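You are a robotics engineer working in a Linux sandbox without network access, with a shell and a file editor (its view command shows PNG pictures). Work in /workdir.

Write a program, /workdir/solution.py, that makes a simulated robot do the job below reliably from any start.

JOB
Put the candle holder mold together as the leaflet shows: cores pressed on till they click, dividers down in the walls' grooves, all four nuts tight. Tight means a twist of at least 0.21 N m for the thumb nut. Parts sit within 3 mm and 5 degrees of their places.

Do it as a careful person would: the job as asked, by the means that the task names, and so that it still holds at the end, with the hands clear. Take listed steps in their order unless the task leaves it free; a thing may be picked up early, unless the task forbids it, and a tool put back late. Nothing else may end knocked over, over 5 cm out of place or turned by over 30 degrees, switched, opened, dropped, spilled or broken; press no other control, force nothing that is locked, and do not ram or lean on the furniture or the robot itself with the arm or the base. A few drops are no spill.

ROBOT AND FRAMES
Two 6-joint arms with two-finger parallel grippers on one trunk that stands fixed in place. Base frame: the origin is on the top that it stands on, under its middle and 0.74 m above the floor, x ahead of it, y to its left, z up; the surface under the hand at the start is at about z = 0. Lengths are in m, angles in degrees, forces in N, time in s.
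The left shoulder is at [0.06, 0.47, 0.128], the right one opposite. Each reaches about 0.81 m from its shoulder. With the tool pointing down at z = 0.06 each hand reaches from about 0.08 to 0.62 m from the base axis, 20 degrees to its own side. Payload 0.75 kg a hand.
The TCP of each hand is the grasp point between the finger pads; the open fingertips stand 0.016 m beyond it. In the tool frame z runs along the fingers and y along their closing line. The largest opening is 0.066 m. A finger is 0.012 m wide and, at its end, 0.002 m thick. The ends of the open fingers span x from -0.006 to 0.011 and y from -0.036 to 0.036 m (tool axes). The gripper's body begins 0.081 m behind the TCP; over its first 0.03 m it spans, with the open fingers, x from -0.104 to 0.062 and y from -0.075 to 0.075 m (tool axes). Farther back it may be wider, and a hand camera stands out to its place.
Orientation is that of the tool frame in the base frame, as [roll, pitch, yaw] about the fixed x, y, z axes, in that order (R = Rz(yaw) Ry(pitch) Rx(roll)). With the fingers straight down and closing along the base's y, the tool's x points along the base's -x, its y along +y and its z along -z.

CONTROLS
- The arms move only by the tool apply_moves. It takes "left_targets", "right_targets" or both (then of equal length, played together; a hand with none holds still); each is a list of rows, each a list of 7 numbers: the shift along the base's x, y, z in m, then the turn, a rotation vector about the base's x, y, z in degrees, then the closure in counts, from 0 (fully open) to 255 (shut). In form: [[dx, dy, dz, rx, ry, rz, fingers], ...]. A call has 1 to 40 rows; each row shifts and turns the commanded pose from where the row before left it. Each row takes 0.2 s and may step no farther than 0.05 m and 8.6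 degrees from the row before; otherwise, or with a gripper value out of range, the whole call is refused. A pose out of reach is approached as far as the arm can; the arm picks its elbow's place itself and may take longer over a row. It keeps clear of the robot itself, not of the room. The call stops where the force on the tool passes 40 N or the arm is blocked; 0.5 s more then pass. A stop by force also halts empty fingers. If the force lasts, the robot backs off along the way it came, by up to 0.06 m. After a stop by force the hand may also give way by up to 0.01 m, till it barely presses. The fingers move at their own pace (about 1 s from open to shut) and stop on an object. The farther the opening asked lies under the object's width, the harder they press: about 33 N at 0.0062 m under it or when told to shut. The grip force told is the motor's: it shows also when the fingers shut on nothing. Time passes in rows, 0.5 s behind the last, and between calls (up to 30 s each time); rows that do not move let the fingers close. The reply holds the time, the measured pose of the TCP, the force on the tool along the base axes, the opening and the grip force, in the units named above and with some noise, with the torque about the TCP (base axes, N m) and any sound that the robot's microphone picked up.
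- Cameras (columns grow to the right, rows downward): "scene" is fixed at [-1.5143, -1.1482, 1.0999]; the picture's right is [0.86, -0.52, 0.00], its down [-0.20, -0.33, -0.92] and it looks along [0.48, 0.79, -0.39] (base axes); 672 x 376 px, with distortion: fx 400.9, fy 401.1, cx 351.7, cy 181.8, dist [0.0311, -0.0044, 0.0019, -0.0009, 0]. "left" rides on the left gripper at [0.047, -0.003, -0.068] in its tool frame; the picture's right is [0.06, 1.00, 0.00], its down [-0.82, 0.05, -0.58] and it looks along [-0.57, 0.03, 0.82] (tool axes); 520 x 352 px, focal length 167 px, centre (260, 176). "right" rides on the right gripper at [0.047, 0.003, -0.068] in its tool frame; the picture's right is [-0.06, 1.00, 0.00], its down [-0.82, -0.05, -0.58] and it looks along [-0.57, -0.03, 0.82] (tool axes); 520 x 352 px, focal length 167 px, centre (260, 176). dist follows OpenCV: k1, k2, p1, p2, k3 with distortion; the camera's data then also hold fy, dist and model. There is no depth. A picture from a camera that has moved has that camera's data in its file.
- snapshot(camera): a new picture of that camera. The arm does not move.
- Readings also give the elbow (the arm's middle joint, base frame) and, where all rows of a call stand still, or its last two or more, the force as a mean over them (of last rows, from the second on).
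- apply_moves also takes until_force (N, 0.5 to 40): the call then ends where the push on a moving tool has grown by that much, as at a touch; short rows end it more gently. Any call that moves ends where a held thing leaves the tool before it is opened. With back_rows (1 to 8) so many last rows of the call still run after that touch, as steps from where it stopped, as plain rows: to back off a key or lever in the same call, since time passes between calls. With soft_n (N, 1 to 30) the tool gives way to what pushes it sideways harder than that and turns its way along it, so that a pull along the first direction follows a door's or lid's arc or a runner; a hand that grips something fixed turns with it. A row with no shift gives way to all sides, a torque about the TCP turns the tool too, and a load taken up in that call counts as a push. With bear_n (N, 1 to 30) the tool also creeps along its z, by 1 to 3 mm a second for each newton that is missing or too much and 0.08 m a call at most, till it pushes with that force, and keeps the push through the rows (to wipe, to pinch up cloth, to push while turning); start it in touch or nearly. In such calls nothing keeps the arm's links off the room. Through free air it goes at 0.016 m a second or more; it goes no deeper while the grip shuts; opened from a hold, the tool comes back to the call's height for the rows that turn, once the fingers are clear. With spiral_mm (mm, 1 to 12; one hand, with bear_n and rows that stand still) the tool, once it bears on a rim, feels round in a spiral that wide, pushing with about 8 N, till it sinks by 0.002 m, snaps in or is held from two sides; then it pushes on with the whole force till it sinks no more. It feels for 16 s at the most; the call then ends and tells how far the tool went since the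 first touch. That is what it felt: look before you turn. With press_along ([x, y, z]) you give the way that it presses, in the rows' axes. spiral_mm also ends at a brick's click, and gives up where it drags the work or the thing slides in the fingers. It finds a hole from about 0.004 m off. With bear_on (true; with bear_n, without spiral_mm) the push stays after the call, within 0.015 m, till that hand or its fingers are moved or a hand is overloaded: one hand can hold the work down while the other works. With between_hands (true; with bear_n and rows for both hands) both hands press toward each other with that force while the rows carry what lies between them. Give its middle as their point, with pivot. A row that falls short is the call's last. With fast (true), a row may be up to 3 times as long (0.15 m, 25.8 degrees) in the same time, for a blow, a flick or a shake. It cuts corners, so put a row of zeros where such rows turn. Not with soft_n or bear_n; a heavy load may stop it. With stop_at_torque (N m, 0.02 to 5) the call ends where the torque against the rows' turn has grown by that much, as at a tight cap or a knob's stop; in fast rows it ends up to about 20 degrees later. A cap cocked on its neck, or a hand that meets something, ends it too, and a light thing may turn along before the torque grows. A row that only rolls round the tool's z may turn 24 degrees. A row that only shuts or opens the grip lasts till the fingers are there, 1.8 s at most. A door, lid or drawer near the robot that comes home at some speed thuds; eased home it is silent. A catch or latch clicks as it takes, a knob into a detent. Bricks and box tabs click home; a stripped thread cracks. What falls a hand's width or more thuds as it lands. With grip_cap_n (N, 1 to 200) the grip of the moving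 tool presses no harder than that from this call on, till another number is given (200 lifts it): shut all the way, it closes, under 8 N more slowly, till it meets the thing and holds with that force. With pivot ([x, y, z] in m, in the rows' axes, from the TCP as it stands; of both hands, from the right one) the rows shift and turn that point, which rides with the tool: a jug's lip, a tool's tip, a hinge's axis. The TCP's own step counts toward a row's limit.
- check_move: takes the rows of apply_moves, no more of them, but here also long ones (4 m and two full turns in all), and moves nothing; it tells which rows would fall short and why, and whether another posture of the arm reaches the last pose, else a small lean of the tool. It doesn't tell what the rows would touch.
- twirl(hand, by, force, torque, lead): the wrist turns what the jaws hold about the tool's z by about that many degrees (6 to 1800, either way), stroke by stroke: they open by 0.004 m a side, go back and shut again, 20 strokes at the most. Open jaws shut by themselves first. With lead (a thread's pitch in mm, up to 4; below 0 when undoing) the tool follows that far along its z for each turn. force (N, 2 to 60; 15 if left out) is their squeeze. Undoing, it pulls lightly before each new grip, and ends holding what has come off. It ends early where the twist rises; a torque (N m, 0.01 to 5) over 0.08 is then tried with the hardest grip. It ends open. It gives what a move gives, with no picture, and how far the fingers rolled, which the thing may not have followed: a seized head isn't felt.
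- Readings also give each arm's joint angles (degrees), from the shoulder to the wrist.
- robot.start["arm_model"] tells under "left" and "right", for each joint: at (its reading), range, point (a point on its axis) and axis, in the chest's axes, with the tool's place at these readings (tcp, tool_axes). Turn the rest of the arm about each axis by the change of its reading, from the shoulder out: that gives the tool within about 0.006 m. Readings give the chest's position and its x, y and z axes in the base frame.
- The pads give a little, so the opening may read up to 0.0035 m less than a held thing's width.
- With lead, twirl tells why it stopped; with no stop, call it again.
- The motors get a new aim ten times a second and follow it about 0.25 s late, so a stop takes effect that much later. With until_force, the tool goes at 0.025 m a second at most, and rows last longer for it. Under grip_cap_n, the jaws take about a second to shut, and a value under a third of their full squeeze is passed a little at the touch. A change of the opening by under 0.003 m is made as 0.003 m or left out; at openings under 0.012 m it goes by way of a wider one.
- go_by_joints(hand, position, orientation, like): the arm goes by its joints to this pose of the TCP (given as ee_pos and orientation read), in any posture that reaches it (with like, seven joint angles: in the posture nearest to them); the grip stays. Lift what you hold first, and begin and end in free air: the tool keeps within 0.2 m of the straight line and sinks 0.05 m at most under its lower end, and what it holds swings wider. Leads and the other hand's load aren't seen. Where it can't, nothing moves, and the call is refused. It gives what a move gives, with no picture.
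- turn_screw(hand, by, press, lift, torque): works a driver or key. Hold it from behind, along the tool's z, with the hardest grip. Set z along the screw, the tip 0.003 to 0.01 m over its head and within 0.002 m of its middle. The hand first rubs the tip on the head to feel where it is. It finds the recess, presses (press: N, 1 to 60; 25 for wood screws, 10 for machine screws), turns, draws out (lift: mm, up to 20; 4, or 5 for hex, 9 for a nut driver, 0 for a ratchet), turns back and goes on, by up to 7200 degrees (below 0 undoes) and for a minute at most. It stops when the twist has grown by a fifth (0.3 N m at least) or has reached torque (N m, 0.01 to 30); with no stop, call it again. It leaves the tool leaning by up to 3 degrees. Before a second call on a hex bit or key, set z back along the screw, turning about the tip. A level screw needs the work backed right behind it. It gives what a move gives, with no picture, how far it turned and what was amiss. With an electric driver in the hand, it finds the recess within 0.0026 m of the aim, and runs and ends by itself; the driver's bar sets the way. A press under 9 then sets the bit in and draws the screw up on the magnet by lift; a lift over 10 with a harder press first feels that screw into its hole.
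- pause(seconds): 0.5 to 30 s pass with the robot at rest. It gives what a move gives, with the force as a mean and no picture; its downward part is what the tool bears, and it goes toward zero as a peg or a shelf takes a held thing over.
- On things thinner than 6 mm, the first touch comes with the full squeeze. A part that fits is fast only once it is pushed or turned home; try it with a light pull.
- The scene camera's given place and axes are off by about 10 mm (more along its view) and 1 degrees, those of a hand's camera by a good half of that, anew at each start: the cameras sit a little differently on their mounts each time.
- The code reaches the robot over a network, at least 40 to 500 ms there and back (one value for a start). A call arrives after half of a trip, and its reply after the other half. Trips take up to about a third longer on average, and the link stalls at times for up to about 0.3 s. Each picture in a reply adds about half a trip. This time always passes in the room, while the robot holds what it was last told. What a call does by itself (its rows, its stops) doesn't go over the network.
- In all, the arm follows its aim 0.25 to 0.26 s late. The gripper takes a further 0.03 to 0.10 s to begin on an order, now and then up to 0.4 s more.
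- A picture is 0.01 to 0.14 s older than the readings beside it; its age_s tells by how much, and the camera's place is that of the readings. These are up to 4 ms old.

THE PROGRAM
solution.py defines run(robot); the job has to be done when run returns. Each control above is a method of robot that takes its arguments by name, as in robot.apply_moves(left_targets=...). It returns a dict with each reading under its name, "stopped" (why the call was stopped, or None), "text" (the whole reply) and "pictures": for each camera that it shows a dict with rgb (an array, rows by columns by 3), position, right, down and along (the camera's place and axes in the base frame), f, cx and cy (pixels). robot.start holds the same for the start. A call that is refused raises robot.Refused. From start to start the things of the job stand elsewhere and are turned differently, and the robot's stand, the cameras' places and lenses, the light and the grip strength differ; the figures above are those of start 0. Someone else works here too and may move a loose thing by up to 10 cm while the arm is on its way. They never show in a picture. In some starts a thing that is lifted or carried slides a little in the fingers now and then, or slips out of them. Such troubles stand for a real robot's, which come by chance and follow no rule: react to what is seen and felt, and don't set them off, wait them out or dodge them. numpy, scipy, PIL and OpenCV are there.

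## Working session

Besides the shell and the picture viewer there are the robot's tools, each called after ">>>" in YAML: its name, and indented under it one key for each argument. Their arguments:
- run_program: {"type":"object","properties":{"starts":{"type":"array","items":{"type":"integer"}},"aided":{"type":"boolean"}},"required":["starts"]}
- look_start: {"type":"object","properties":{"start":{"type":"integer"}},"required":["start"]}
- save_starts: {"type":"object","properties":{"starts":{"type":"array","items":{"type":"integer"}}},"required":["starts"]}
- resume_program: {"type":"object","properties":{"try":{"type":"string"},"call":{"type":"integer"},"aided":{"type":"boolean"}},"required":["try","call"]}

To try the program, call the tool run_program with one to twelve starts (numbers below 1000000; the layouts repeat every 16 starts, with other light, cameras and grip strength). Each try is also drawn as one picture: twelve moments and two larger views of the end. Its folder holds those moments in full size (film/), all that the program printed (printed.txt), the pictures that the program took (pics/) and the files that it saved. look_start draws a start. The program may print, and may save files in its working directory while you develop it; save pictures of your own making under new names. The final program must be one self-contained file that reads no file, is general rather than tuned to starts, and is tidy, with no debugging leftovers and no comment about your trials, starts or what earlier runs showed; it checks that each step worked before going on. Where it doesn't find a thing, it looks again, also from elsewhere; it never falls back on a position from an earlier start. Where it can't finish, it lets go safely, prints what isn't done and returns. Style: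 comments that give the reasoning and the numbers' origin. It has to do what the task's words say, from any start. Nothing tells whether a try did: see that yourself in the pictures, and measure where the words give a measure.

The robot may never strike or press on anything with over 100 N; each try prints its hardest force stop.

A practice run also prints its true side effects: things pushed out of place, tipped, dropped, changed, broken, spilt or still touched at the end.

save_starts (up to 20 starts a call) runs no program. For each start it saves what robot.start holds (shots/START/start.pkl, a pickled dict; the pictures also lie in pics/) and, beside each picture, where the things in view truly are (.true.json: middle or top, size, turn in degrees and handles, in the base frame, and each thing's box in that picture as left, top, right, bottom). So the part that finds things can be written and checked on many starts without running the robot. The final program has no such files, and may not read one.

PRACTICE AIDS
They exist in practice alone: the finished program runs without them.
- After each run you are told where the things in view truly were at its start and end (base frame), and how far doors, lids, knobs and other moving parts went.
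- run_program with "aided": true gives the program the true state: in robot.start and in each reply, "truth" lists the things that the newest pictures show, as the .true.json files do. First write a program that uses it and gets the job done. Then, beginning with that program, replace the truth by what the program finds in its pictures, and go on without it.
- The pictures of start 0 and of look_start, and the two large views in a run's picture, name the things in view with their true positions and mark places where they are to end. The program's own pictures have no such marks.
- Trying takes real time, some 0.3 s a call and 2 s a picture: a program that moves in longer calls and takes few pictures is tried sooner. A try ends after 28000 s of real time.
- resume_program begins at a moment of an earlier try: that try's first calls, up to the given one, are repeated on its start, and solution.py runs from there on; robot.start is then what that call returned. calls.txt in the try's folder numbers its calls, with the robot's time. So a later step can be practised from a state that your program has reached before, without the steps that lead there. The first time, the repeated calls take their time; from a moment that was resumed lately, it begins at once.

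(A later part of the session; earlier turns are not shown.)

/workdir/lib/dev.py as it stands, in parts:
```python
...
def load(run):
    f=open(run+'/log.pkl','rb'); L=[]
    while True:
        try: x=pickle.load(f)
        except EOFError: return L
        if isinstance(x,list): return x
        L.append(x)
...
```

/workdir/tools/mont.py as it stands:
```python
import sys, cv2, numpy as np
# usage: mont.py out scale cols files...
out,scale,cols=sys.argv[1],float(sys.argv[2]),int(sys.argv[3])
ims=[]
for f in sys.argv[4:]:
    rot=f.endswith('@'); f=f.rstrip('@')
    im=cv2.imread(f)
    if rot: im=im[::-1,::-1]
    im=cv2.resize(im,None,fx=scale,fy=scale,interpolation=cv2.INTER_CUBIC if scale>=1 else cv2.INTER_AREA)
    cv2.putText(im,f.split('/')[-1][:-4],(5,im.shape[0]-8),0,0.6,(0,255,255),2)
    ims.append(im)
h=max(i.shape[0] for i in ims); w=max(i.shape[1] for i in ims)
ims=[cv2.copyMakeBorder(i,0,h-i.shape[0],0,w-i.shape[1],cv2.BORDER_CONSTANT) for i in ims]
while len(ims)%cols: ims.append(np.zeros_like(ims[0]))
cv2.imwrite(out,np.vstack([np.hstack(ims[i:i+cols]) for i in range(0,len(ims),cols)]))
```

```bash
cd /workdir && cut -c1-400 runs/014_start8/log.txt | grep -v '^left_\|^chest\|^right_elbow'
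```

```text
[1] above tcp [249.69 315.53  80.36] err [ 1.56 -0.72  0.64] [-0.4   0.04 -0.12] F [-0.1  0.6 -0.8] op 50.5 0.1 t 684.6
[2] locate wall [ 0.58 -0.74 -0.47] [ 0.01 -0.03 -0.11] 116 116 sd [0.11 0.11 0.18]
[3] lower tcp [250.23 315.45  55.05] err [ 0.27 -0.08  0.48] [-0.18 -0.07  0.09] F [ 0.  -0.6  0.4] op 50.5 0.0 t 686.2
[4] at tcp [250.63 314.72  36.55] err [-0.12  0.66 -1.02] [-0.03  0.03 -0.38] F [-0.1 -0.4  0.3] op 50.5 0.0 t 688.0
[5] shut tcp [251.02 314.94  36.53] err [-0.51  0.43 -1.  ] [-0.03 -0.17 -0.47] F [ 0.6 -1.2  0.4] op 21.5 32.7 t 689.2
[6] lifted tcp [249.97 315.57  84.76] err [ 0.53 -0.2   0.77] [-0.18  0.04 -0.24] F [-0.9 -0.2 -2. ] op 21.5 33.2 t 691.4
[7] inhand wall [0.34 0.37 0.45] [ 0.49 -0.07  0.01] 91 101 sd [0.08 0.39 0.12 0.58 0.06 0.03]
[7]    truth wall [0.25, 0.317, 0.069] -166.0 0 [0.048, 0.089]
[9] over 0.075 tcp [148.62  67.92 129.65] err [-1.11  1.15 -0.98] [ 0.24  0.2  -0.  ] F [-0.4 -0.5 -1.8] op 21.5 33.0 t 697.5
[10] inhand wall [ 0.09  0.73 -0.31] [ 0.93 -0.15 -0.04] 95 101 sd [0.08 0.4  0.13 0.6  0.06 0.03]
[10] locate plate [-0.    0.57 -0.03] [0.01 0.   0.23] 23 23 sd [2.12 0.38 0.59]
[10]    truth wall [0.149, 0.069, 0.115] -90.0 1 [0.095, 0.136]
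[11] hover tcp [145.88  68.54 117.35] err [0.94 0.35 0.11] [ 0.31 -0.17 -0.2 ] F [-0.6  1.2 -2.1] op 21.5 32.7 t 699.9
[12]  again tcp [146.2   68.11 117.2 ] err [0.62 0.78 0.26] [ 0.01  0.04 -0.09] F [-0.1 -0.3 -2.3] op 21.5 33.2 t 701.3
[13]  again tcp [146.4   68.51 117.2 ] err [0.43 0.39 0.26] [ 0.02  0.04 -0.09] F [ 0.7  0.1 -1.4] op 21.5 32.8 t 702.6
[14] enter tcp [147.28  68.41 106.7 ] err [-0.45  0.49 -0.23] [ 0.14 -0.06 -0.03] F [ 0.4  0.  -1.7] op 21.5 33.1 t 704.8
[14]   pt err [-0.54  0.45 -0.24]
[15] inhand wall [-0.05 -0.09  0.1 ] [-0.12  0.08 -0.02] 98 101 sd [0.08 0.41 0.12 0.6  0.06 0.03]
[15]    truth wall [0.147, 0.069, 0.092] -90.0 2 [0.071, 0.114]
[16] down tcp [147.71  68.78  54.68] err [-0.88  0.11 -0.82] [ 0.17  0.34 -0.2 ] F [-0.5  0.1 -3.1] op 21.5 32.9 t 708.2
[17] push tcp [147.81  68.88  52.78] err [-0.98  0.01  1.08] [ 0.17  0.13 -0.1 ] F [ 0.4 -2.9 -0.3] op 21.5 33.0 t 709.8
[18] unloaded tcp [147.82  68.88  52.58] err [-0.98  0.01  1.28] [ 0.17  0.14 -0.19] F [ 1.2 -0.3 -2.6] op 21.5 32.7 t 711.4
[19] open tcp [147.82  68.78  52.68] err [-0.98  0.11  1.18] [ 0.17  0.14 -0.2 ] F [ 0.1 -0.7 -1.3] op 33.5 0.2 t 712.3
[20] up tcp [148.18  67.34 122.16]  F [ 1.2 -2.  -0.6] op 33.5 0.1 t 714.3
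[21] locate plate [-1.03 -0.56 -0.98] [ 0.08  0.04 -0.17] 66 67 sd [0.53 0.06 0.18]
[21] locate wall [ 0.58 -0.06 -1.9 ] [ 0.01  0.05 -0.11] 103 107 sd [0.13 0.11 0.23]
[21]    truth wall [0.147, 0.069, 0.037] -90.0 0 [0.017, 0.057]
[21]    truth plate [0.19, 0.069, 0.038] -90.0 0 [0.0, 0.075]
[22] above tcp [461.02 236.87  83.05] err [-2.11 -1.46 -2.05] [ 0.18 -0.67 -0.  ] F [ 2.  -0.5  0.5] op 50.5 0.1 t 719.5
[23] locate wall [-0.87  0.43  0.42] [ 0.06  0.11 -0.04] 118 118 sd [0.12 0.11 0.19]
[24] lower tcp [458.15 235.77  56.68] err [-0.11  0.07 -0.26] [-0.07 -0.09  0.07] F [-0.1  0.5 -1.2] op 50.5 0.1 t 721.1
[25] at tcp [457.68 236.28  36.72] err [ 0.36 -0.43 -0.29] [-0.11  0.08  0.08] F [-1.7  0.5 -0.6] op 50.5 0.1 t 723.1
[26] shut tcp [458.28 236.49  37.11] err [-0.24 -0.65 -0.68] [-0.11 -0.12  0.09] F [ 1.1 -0.1  2.2] op 21.5 33.4 t 724.3
[27] lifted tcp [455.88 236.49  81.74] err [ 2.16 -0.64  4.68] [-0.32  0.54  0.  ] F [ 0.   0.1 -2.9] op 21.5 32.5 t 726.4
[28] inhand wall [0.27 0.83 0.21] [ 1.24 -0.08  0.06] 94 101 sd [0.08 0.32 0.11 0.49 0.05 0.03]
[28]    truth wall [0.456, 0.239, 0.065] 0.0 1 [0.043, 0.086]
[30] over 0.075 tcp [233.7   64.79 127.75] err [-1.    2.38 -0.45] [-0.02  0.15  0.14] F [ 1.2 -2.3 -2.2] op 21.5 32.7 t 733.2
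[31] inhand wall [-0.18  0.22 -0.24] [0.46 0.05 0.01] 97 101 sd [0.08 0.33 0.1  0.5  0.06 0.03]
[31] locate plate [0. 0. 0.] [0. 0. 0.] 0 1 sd [2.12 2.12 0.6 ]
[31]    truth wall [0.235, 0.067, 0.113] 90.0 1 [0.093, 0.133]
[32] hover tcp [232.31  69.82 114.58] err [ 0.32 -2.51  1.46] [-0.26 -0.31  0.13] F [-0.1  0.7 -2.4] op 21.5 32.4 t 735.6
[33]  again tcp [233.53  66.74 116.89] err [-0.91  0.58 -0.85] [-0.06 -0.01  0.12] F [ 0.2  0.9 -2.3] op 21.5 33.0 t 737.0
[34]  again tcp [233.64  66.55 116.49] err [-1.01  0.77 -0.44] [0.04 0.09 0.13] F [ 0.3 -0.5 -1.7] op 21.5 32.4 t 738.4
[35]  again tcp [232.51  69.06 113.55] err [ 0.12 -1.74  2.5 ] [ 0.04 -0.4  -0.08] F [-0.8  1.2 -2.6] op 21.5 33.0 t 739.8
[36] enter tcp [231.8   67.17 105.69] err [ 0.83  0.15 -0.65] [0.06 0.09 0.01] F [ 0.8 -0.7 -1.3] op 21.5 33.0 t 741.8
[36]   pt err [ 0.79  0.2  -0.65]
[37] inhand wall [-0.13 -0.08 -0.01] [-0.11  0.28  0.01] 97 101 sd [0.08 0.33 0.1  0.5  0.06 0.03]
[37]    truth wall [0.233, 0.069, 0.091] 90.0 1 [0.07, 0.112]
[38] down tcp [231.82  67.25  52.48] err [0.8  0.02 0.07] [ 0.08 -0.09  0.12] F [ 1.1 -0.8 -2.2] op 21.5 33.1 t 745.3
[39] push tcp [231.92  67.25  52.28] err [0.7  0.02 0.27] [ 0.08 -0.09  0.12] F [ 0.8 -0.3  8. ] op 21.5 33.4 t 746.9
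[40] unloaded tcp [232.02  67.36  52.27] err [ 0.6  -0.09  0.29] [ 0.18 -0.09  0.12] F [-0.1 -1.  -1.5] op 21.5 33.2 t 748.4
[41] open tcp [233.04  66.88  52.16] err [-0.42  0.39  0.39] [0.38 0.12 0.03] F [ 0.1 -1.8 -0.6] op 33.5 0.0 t 749.4
[42] up tcp [232.67  68.08 121.5 ]  F [ 0.3  0.6 -0.1] op 33.5 0.1 t 751.4
[43] locate plate [ 0.14  0.19 -0.01] [-0.   -0.    0.04] 38 43 sd [0.9  0.12 0.59]
[43] locate wall [-0.18  0.08 -0.59] [0.03 0.09 0.05] 107 107 sd [0.13 0.11 0.22]
[43]    truth wall [0.233, 0.069, 0.037] 90.0 0 [0.017, 0.057]
[43]    truth plate [0.19, 0.069, 0.038] -90.0 0 [0.0, 0.075]
[45] above tcp [ 326.32 -205.82   89.06] err [ 1.77 -0.74 -0.06] [-0.13 -0.14 -0.04] F [-0.8 -0.3 -1.1] op 22.4 0.1 t 761.9
[46] locate divider [0.16 0.2  0.4 ] [-0.02 -0.01 -0.16] 56 66 sd [0.2  0.12 0.36]
[47] lower tcp [ 328.73 -206.36   64.1 ] err [-0.83 -0.04  0.3 ] [-0.16 -0.06  0.06] F [ 1.   0.8 -0.2] op 22.4 0.0 t 763.6
[48] at tcp [ 327.84 -206.57   44.25] err [0.05 0.16 0.15] [ 0.02 -0.16  0.11] F [-0.7  0.7 -1. ] op 22.4 0.0 t 765.4
[49] shut tcp [ 328.34 -206.58   44.24] err [-0.45  0.17  0.16] [-0.08 -0.17  0.21] F [0.8 0.4 0.6] op 4.8 33.0 t 766.4
[50] lifted tcp [ 328.41 -207.19   93.65] err [-0.51  0.79  0.75] [-0.11 -0.33  0.13] F [ 0.3 -0.1 -0.7] op 4.8 33.7 t 768.6
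[51] inhand divider [-1.64  0.72  1.08] [ 1.04  1.34 -0.19] 28 42 sd [0.59 0.52 0.52 0.71 0.72 0.11]
[51]    truth divider [0.329, -0.206, 0.075] -90.0 0 [0.055, 0.095]
[53] over 0.052 tcp [191.41 -34.43 105.11] err [-0.88 -1.21 -1.08] [0.4  0.06 0.16] F [-0.7  0.8  0.3] op 4.8 33.3 t 775.7
[54] inhand divider [-0.83  0.17  0.52] [ 0.09 -1.23  0.28] 23 45 sd [0.64 0.9  0.56 1.29 0.72 0.11]
[54] locate plate [-0.14 -0.17  0.32] [-0.02 -0.05 -0.14] 50 50 sd [0.16 0.05 0.25]
[54]    truth divider [0.192, -0.034, 0.087] -180.0 1 [0.066, 0.108]
[54] locate wall [-0.86  0.2   1.2 ] [ 0.04  0.   -0.11] 96 96 sd [0.07 0.11 0.1 ]
[54] locate wall [0. 0. 0.] [0. 0. 0.] 0 0 sd [0.98 0.99 0.68]
[55] hover tcp [191.11 -35.26  98.22] err [-0.57  0.02 -0.59] [ 0.16  0.05 -0.51] F [1.1 1.3 0. ] op 4.8 33.0 t 777.7
[56] enter tcp [189.34 -34.8   86.14] err [ 1.2  -0.43  0.49] [-0.01 -0.05  0.17] F [ 0.7  1.1 -0.2] op 4.8 33.2 t 779.9
[56]   pt err [ 1.24 -0.42  0.49]
[57] inhand divider [-0.29  0.19  0.72] [ 0.05 -2.08  0.31] 26 41 sd [0.6  0.9  0.53 1.29 0.69 0.1 ]
[57]    truth divider [0.191, -0.035, 0.068] 179.0 3 [0.046, 0.089]
[58] down tcp [191.15 -34.73  55.49] err [ 0.98 -0.7  -3.64] [ 0.23 -0.15  0.11] F [-0.4 -0.5  3.8] op 4.8 33.7 t 782.6
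[59] push tcp [191.25 -34.63  55.19] err [ 0.88 -0.8  -3.34] [ 0.23 -0.15  0.01] F [ 0.7  0.6 11.3] op 4.8 33.0 t 784.2
[60] unloaded tcp [191.25 -34.63  55.29] err [ 0.88 -0.8  -3.44] [ 0.23 -0.15  0.01] F [-0.4 -0.2  3.8] op 4.8 33.2 t 785.8
[61] open tcp [191.95 -34.84  55.19] err [ 0.18 -0.59 -3.33] [ 0.23 -0.05  0.11] F [ 0.1 -0.1  0.3] op 21.8 0.1 t 786.9
[62] up tcp [191.45 -35.47 120.23]  F [ 0.8  1.8 -0.3] op 21.8 0.0 t 788.9
[63] locate plate [-0.12 -0.09 -0.04] [0.   0.01 0.02] 53 54 sd [0.17 0.05 0.24]
[63] locate divider [ 1.43 -0.38  0.98] [-0.01 -0.09  0.07] 53 56 sd [0.18 0.12 0.42]
[63]    truth divider [0.192, -0.035, 0.037] 179.0 0 [0.017, 0.057]
[63]    truth plate [0.19, 0.069, 0.038] -90.0 0 [0.0, 0.075]
[64] above tcp [ 293.31 -207.69   87.68] err [-1.28  1.37  1.32] [-0.15 -0.01 -0.14] F [-0.8 -0.6 -0.1] op 21.8 0.1 t 794.3
[65] locate divider [-0.19  0.04  0.48] [-0.01 -0.02 -0.09] 63 66 sd [0.25 0.11 0.37]
[66] lower tcp [ 291.74 -206.94   64.53] err [ 0.25  0.43 -0.05] [-0.17 -0.04 -0.1 ] F [0.8 0.1 0. ] op 21.8 0.0 t 795.9
[67] at tcp [ 291.68 -206.87   44.17] err [0.31 0.36 0.31] [-0.2  -0.06 -0.05] F [ 0.3 -0.5 -0.1] op 21.8 0.1 t 797.9
[68] shut tcp [ 291.67 -207.47   44.27] err [0.32 0.96 0.21] [-0.18 -0.25  0.05] F [0.1 0.1 0. ] op 4.8 32.8 t 799.0
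[69] lifted tcp [ 291.9  -207.56   95.36] err [ 0.09  1.05 -0.88] [-0.33 -0.13 -0.13] F [-0.7 -1.6  0.1] op 4.8 33.4 t 801.2
[70] inhand divider [ 0.34 -0.    0.18] [-0.34  0.49 -0.09] 27 39 sd [0.61 0.49 0.54 0.67 0.76 0.1 ]
[70]    truth divider [0.293, -0.205, 0.077] -90.0 1 [0.057, 0.097]
[72] over 0.052 tcp [188.04  33.91 106.69] err [ 0.84 -0.13 -1.23] [-0.12 -0.14  0.02] F [-0.7 -2.1 -0.1] op 4.8 32.8 t 808.6
[73] inhand divider [-1.49 -0.21  1.07] [-0.33 -0.67  0.02] 29 48 sd [0.63 0.12 0.56 0.19 0.69 0.1 ]
[73] locate plate [-0.33 -0.02  0.27] [ 0.01 -0.01 -0.02] 68 68 sd [0.29 0.04 0.13]
[73]    truth divider [0.19, 0.034, 0.088] 179.0 0 [0.068, 0.109]
[73] locate wall [0.53 0.17 0.13] [ 0.02 -0.22 -0.02] 124 125 sd [0.07 0.1  0.08]
[73] locate wall [0. 0. 0.] [0. 0. 0.] 0 0 sd [0.99 0.96 0.64]
[74] hover tcp [190.92  32.28  98.02] err [-0.04  1.2  -0.5 ] [-0.19  0.05  0.04] F [ 0.  -0.2 -0.4] op 4.8 33.3 t 810.8
[75]  again tcp [190.53  33.58  98.22] err [ 0.35 -0.11 -0.7 ] [ 0.13 -0.12  0.04] F [ 0.8 -0.6 -0.2] op 4.8 33.4 t 812.2
[76] enter tcp [190.35  34.55  92.3 ] err [ 0.53 -1.07 -5.79] [0.51 0.11 0.02] F [-0.1 -1.5  7.8] op 4.8 33.1 t 814.4
[76]   pt err [ 0.45 -1.4  -5.79]
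[77] inhand divider [0.61 0.04 0.3 ] [ 0.05 -1.12 -0.1 ] 28 45 sd [0.64 0.12 0.57 0.18 0.73 0.11]
[77]    truth divider [0.192, 0.035, 0.074] 179.0 1 [0.054, 0.094]
[78] hover tcp [190.13  34.4   93.88] err [ 0.85 -0.93  3.32] [-0.03 -0.03 -0.06] F [-0.1  1.9  0.2] op 4.8 33.8 t 816.4
[79]  again tcp [190.31  33.    94.39] err [0.66 0.46 2.81] [-0.23 -0.05  0.04] F [1.  2.1 0.1] op 4.8 33.4 t 817.8
[80]  again tcp [189.91  32.81  94.9 ] err [1.07 0.65 2.3 ] [-0.31 -0.26  0.04] F [0.5 1.8 0. ] op 4.8 32.9 t 819.2
[81]  again tcp [190.42  33.5   94.69] err [ 0.56 -0.04  2.52] [-0.03 -0.03  0.04] F [0.6 3.3 0.5] op 4.8 32.9 t 820.5
[82] enter tcp [190.82  32.77  86.29] err [ 0.16  0.7  -0.09] [ 0.18 -0.11  0.11] F [-0.7  0.1 -0.1] op 4.8 32.8 t 822.5
[82]   pt err [ 0.23  0.58 -0.09]
[83] inhand divider [-1.74  0.    0.6 ] [-0.12 -0.72  0.19] 29 45 sd [0.58 0.13 0.52 0.2  0.71 0.11]
[83]    truth divider [0.192, 0.033, 0.068] 180.0 1 [0.047, 0.089]
[84] down tcp [189.95  34.69  56.15] err [ 3.21 -1.34 -4.58] [ 0.21 -0.07  0.44] F [-2.4 -0.8  4.8] op 4.8 32.6 t 825.2
[85] push tcp [189.75  34.39  55.25] err [ 3.41 -1.04 -3.68] [ 0.01 -0.09  0.53] F [-0.4 -1.1  8.5] op 4.8 33.3 t 826.8
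[86] unloaded tcp [190.05  34.39  55.34] err [ 3.11 -1.03 -3.78] [0.   0.01 0.54] F [0.  0.5 0.9] op 4.8 33.0 t 828.4
[87] open tcp [189.65  34.59  55.35] err [ 3.51 -1.24 -3.79] [ 0.12 -0.18  0.43] F [-0.7 -1.   0.5] op 21.8 0.0 t 829.4
[88] up tcp [189.11  33.04 122.24]  F [-0.7 -2.7 -1.6] op 21.8 0.2 t 831.4
[89] locate plate [ 0.24  0.05 -0.08] [ 0.05  0.   -0.02] 68 68 sd [0.28 0.05 0.14]
[89] locate divider [0.92 1.09 0.93] [ 0.   -0.09  0.32] 54 54 sd [0.19 0.12 0.44]
[89]    truth divider [0.191, 0.035, 0.037] 180.0 0 [0.017, 0.057]
[89]    truth plate [0.19, 0.069, 0.038] -90.0 0 [0.0, 0.075]
[90] above tcp [ 359.8  -118.45   61.19] err [-0.79  0.55  2.81] [-0.36  0.05  0.02] F [0.2 0.1 0.8] op 49.8 0.1 t 835.6
[91] locate nut [-0.2   0.18 -0.56] [0.01 0.01 0.  ] 53 55 sd [0.12 0.11 0.35]
[92] lower tcp [ 359.01 -118.35   37.63] err [-0.21  0.61  0.81] [-0.17 -0.04 -0.03] F [-0.9 -1.  -1. ] op 49.8 0.0 t 837.1
[93] at tcp [ 360.55 -116.05   18.95] err [-1.76 -1.68 -0.51] [-0.03  0.48 -0.07] F [ 1.6  1.5 -0.3] op 49.8 0.0 t 839.0
[94]  again tcp [ 357.51 -119.32   16.79] err [1.29 1.59 1.65] [ 0.04 -0.42 -0.07] F [-1.  -0.6 -1. ] op 49.8 0.1 t 840.4
[95]  again tcp [ 360.25 -116.24   19.65] err [-1.45 -1.49 -1.21] [-0.02  0.28 -0.07] F [-0.3  1.4 -0.8] op 49.8 0.0 t 841.8
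[96]  again tcp [ 359.54 -116.83   19.66] err [-0.74 -0.9  -1.22] [ 0.    0.08 -0.06] F [-0.4  0.9 -1. ] op 49.8 0.0 t 843.2
[97] shut tcp [ 359.93 -117.34   19.45] err [-1.13 -0.39 -1.01] [-0.2   0.06 -0.07] F [ 0.2  0.4 -0.5] op 27.3 33.1 t 844.4
[98] lifted tcp [ 357.49 -118.79   67.41] err [1.31 1.05 1.03] [-0.01 -0.43 -0.06] F [ 0.6  0.4 -0.8] op 27.3 32.8 t 846.6
[99] inhand nut [-0.09  0.12  0.01] [ 0.62  0.71 -0.  ] 30 41 sd [0.21 0.19 0.32 0.77 0.78 0.99]
[99]    truth nut [0.358, -0.119, 0.055] 68.0 1 [0.048, 0.062]
[101] over 0.05 tcp [231.78 -56.57 124.71] err [1.27 0.95 1.81] [-0.13 -0.05  0.25] F [-0.3 -0.7 -0.2] op 27.2 33.4 t 851.3
[102] inhand nut [-0.13 -0.21  0.27] [-0.36 -0.02  0.  ] 29 40 sd [0.21 0.21 0.32 0.78 0.66 0.99]
[102] locate plate [ 0.95 -0.49  0.06] [-0.01 -0.02 -0.13] 21 21 sd [0.09 0.56 0.7 ]
[102]    truth nut [0.231, -0.057, 0.112] 68.0 1 [0.105, 0.12]
[103] over 0.03 tcp [232.12 -54.25 106.33] err [ 1.27 -0.44 -0.03] [-0.12 -0.09  0.02] F [-1.6  0.3 -0.2] op 27.2 33.0 t 853.4
[104] inhand nut [-0.07 -0.13  0.12] [-0.35  0.01  0.  ] 28 40 sd [0.21 0.2  0.32 0.77 0.66 0.99]
[104] locate plate [ 0.02  0.5  -0.01] [ 0.01 -0.    0.07] 18 19 sd [0.09 0.56 0.7 ]
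[104]    truth nut [0.232, -0.054, 0.094] 68.0 1 [0.087, 0.101]
[105] hover tcp [232.15 -53.08 101.12] err [ 0.97 -1.52 -1.96] [ 0.08  0.3  -0.  ] F [-0.2  0.5 -0.7] op 27.2 33.3 t 855.4
[106]  again tcp [231.64 -54.18  99.83] err [ 1.49 -0.42 -0.67] [ 0.   -0.01  0.  ] F [ 0.2 -0.9  0.4] op 27.2 32.7 t 856.9
[107]  again tcp [232.04 -53.68  99.72] err [ 1.08 -0.91 -0.56] [-0.01  0.19  0.1 ] F [0.1 1.5 0.1] op 27.2 32.7 t 858.3
[108]  again tcp [231.44 -53.67  99.73] err [ 1.68 -0.92 -0.58] [ 0.19  0.11 -0.  ] F [ 0.9  1.1 -0.3] op 27.2 32.9 t 859.7
[109] enter tcp [232.85 -55.14  86.54] err [0.28 0.55 0.62] [-0.03  0.19 -0.04] F [ 0.9  0.8 -0.3] op 27.2 33.0 t 862.1
[109]    truth nut [0.232, -0.055, 0.074] 68.0 1 [0.067, 0.081]
[110] push tcp [232.75 -55.25  85.94] err [ 0.38  0.65 -9.78] [-0.03  0.19 -0.14] F [0.7 1.1 0.5] op 27.2 33.5 t 863.6
[110]    truth nut [0.233, -0.055, 0.073] 68.0 1 [0.066, 0.081]
[111]    < twirl None ['fingers rolled: 360.0', 'strokes: 4']
[111] twirled tcp [230.32 -56.35  81.67] err [ 2.8   1.76 -5.51] [-0.62 -0.95  0.78] F [ 0.5  0.5 -0.8] op 42.5 0.0 t 892.3
[111] time_s: 892.3
right_ee_pos: [0.23, -0.0537, 0.083]
right_orientation: [-178.5, 0.7, -133.5]
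right_force: [0.5, 0.5, -0.8]
right_mean force: [0.42, 0.39, -0.51]
right_ft_torque: [0.06, 0.01, 0.0]
right_gripper_width: 0.0425
right_grasp_force: 0.0
right_joint angles: [68.5, 21.9, 0.0, 87.9, -1.7, 70.2, 22.5]
fingers rolled: 360.0
strokes: 4
[112]    truth nut [0.231, -0.056, 0.07] 67.0 0 [0.063, 0.077]
[112]    truth plate [0.189, 0.068, 0.038] -90.0 0 [0.0, 0.075]
[113]    < twirl None ['fingers rolled: 388.0', 'strokes: 5']
[113] twirled tcp [230.43 -56.78  74.89] err [2.69 2.18 1.27] [ -0.71  -0.7  -43.14] F [ 1.3  2.2 -1.3] op 66.0 0.0 t 955.5
[113] time_s: 955.5
right_ee_pos: [0.2301, -0.0541, 0.0762]
right_orientation: [-179.6, 1.4, -177.4]
right_force: [1.3, 2.2, -1.3]
right_mean force: [0.79, 2.37, -0.07]
right_ft_torque: [0.0, 0.01, 0.0]
right_gripper_width: 0.066
right_grasp_force: 0.0
right_joint angles: [68.4, 22.2, 0.0, 88.7, -1.5, 68.9, 66.3]
fingers rolled: 388.0
strokes: 5
[114]    truth nut [0.22, -0.058, 0.069] 25.0 0 [0.062, 0.076]
[114]    truth plate [0.19, 0.07, 0.038] -96.0 0 [0.0, 0.075]
[115]    < twirl the grip shut on nothing ['fingers rolled: 832.0', 'strokes: 8', 'stopped: the grip shut on nothing']
[115] twirled tcp [216.51 -62.76  71.03] err [16.61  8.16  5.12] [ -0.5   -1.44 -10.45] F [-1.4 -2.6  1.2] op 0.0 20.7 t 1041.4
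[115] time_s: 1041.4
right_ee_pos: [0.2162, -0.0601, 0.0723]
right_orientation: [-178.8, 0.4, -144.7]
right_force: [-1.4, -2.6, 1.2]
right_mean force: [-0.82, -1.65, 2.4]
right_ft_torque: [0.03, 0.0, -0.02]
right_gripper_width: 0.0
right_grasp_force: 20.7
right_joint angles: [69.7, 20.9, 0.0, 91.6, -1.3, 67.9, 34.9]
fingers rolled: 832.0
strokes: 8
stopped: the grip shut on nothing
[116]    truth nut [0.234, -0.048, 0.066] -84.0 0 [0.059, 0.073]
[116]    truth plate [0.196, 0.077, 0.038] -92.0 0 [0.0, 0.075]
[117]    < twirl the jaws are shut, and hold nothing ['fingers rolled: 0.0', 'strokes: 0', 'stopped: the jaws are shut, and hold nothing']
[117] twirled tcp [216.51 -62.76  71.03] err [16.61  8.16  5.12] [ -0.5   -1.44 -10.45] F [-0.5 -2.3  2. ] op 0.0 21.2 t 1043.7
[117] time_s: 1043.7
right_ee_pos: [0.2162, -0.0601, 0.0723]
right_orientation: [-178.8, 0.4, -144.7]
right_force: [-0.5, -2.3, 2.0]
right_mean force: [-0.71, -2.16, 1.68]
right_ft_torque: [0.02, -0.01, -0.03]
right_gripper_width: 0.0
right_grasp_force: 21.2
right_joint angles: [69.7, 20.9, 0.0, 91.6, -1.3, 67.9, 34.8]
fingers rolled: 0.0
strokes: 0
stopped: the jaws are shut, and hold nothing
[118]    truth nut [0.234, -0.048, 0.066] -84.0 0 [0.059, 0.073]
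[118]    truth plate [0.196, 0.077, 0.038] -92.0 0 [0.0, 0.075]
[119] up tcp [216.92 -63.77 137.37]  F [ 0.1 -0.2 -0.8] op 45.699999999999996 0.2 t 1045.9
```

```bash
cd /workdir
python3 tools/mont.py tmp/a.png 0.75 2 runs/014_start8/v051_held.png runs/014_start8/v073_over.png runs/014_start8/v089_done.png runs/014_start8/v104_over.png
```

```text
(no output)
```

View /workdir/tmp/a.png

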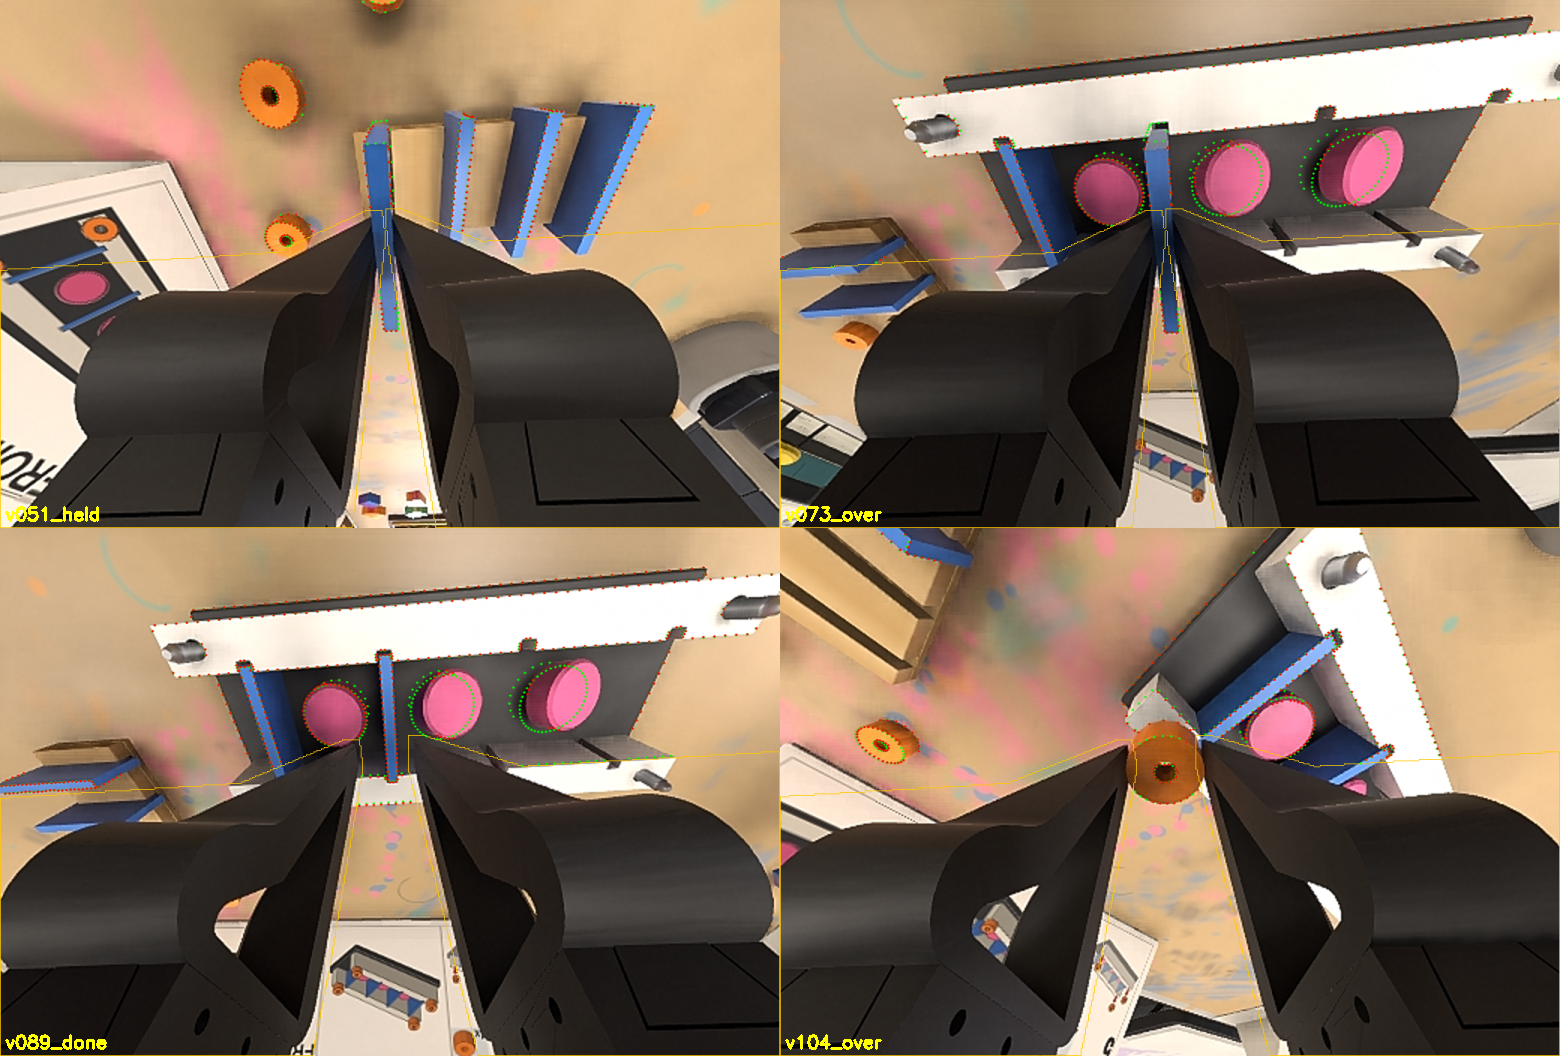

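```bash
cd /workdir && cat > tools/lay.py <<'E'
import json,numpy as np,cv2
def things(s):
    th={}
    for t_ in (s,s+16):
      for cam in ('scene','left','right'):
        for t in json.load(open(f'/workdir/shots/{t_}/pics/000_{cam}.true.json'))['things']: th[(t['name'],tuple(t['centre']))]=t
    return list(th.values())
if __name__=='__main__':
    ims=[]
    for s in range(16):
        im=np.full((400,600,3),255,np.uint8); P=lambda x,y:(int(300-y*480),int(375-x*480))
        for sy in(1,-1): cv2.circle(im,P(.06,sy*.47),int(.571*480),(200,200,200))
        cv2.circle(im,P(0,0),31,(0,0,0))
        for t in things(s):
            n=t['name']; col={'mold base plate':(60,60,60),'grooved mold wall':(150,150,150),'mold divider':(255,0,0),'round mold core':(200,0,255),'thumb nut':(0,140,255),'leaflet':(0,160,0)}.get(n,(0,0,255))
            a=np.radians(t['yaw']); R=np.array([[np.cos(a),-np.sin(a)],[np.sin(a),np.cos(a)]])
            pts=[P(*(t['centre'][:2]+R@(np.array(c)*t['size'][:2])/2)) for c in((1,1),(1,-1),(-1,-1),(-1,1))]
            cv2.polylines(im,[np.array(pts)],True,col,2)
            if col==(0,0,255) and 'mosaic' not in n: cv2.putText(im,n[:14]+' %d'%(t['size'][2]*1e3),pts[0],0,.4,col)
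            if n=='leaflet': print(s,t['centre'],t['size'],t['yaw'])
        cv2.putText(im,str(s),(5,390),0,1,(0,0,0),2); cv2.rectangle(im,(0,0),(599,399),(0,0,0)); ims.append(im)
    cv2.imwrite('/workdir/tmp/a.png',np.vstack([np.hstack(ims[i*4:i*4+4]) for i in range(4)]))
E
python3 tools/lay.py
```

```text
2 [0.576, -0.004, 0.133] [0.42, 0.193, 0.265] -90.0
4 [0.64, 0.028, 0.133] [0.42, 0.193, 0.265] -92.0
5 [0.638, -0.059, 0.133] [0.42, 0.193, 0.265] -91.0
6 [0.621, -0.038, 0.133] [0.42, 0.193, 0.265] -88.0
8 [0.569, -0.021, 0.133] [0.42, 0.193, 0.265] -94.0
9 [0.584, 0.03, 0.133] [0.42, 0.193, 0.265] -90.0
10 [0.584, 0.03, 0.133] [0.42, 0.193, 0.265] -90.0
11 [0.59, 0.073, 0.133] [0.42, 0.193, 0.265] -90.0
13 [0.634, -0.02, 0.133] [0.42, 0.193, 0.265] -90.0
14 [0.643, -0.007, 0.133] [0.42, 0.193, 0.265] -89.0
15 [0.615, 0.082, 0.133] [0.42, 0.193, 0.265] -90.0
```

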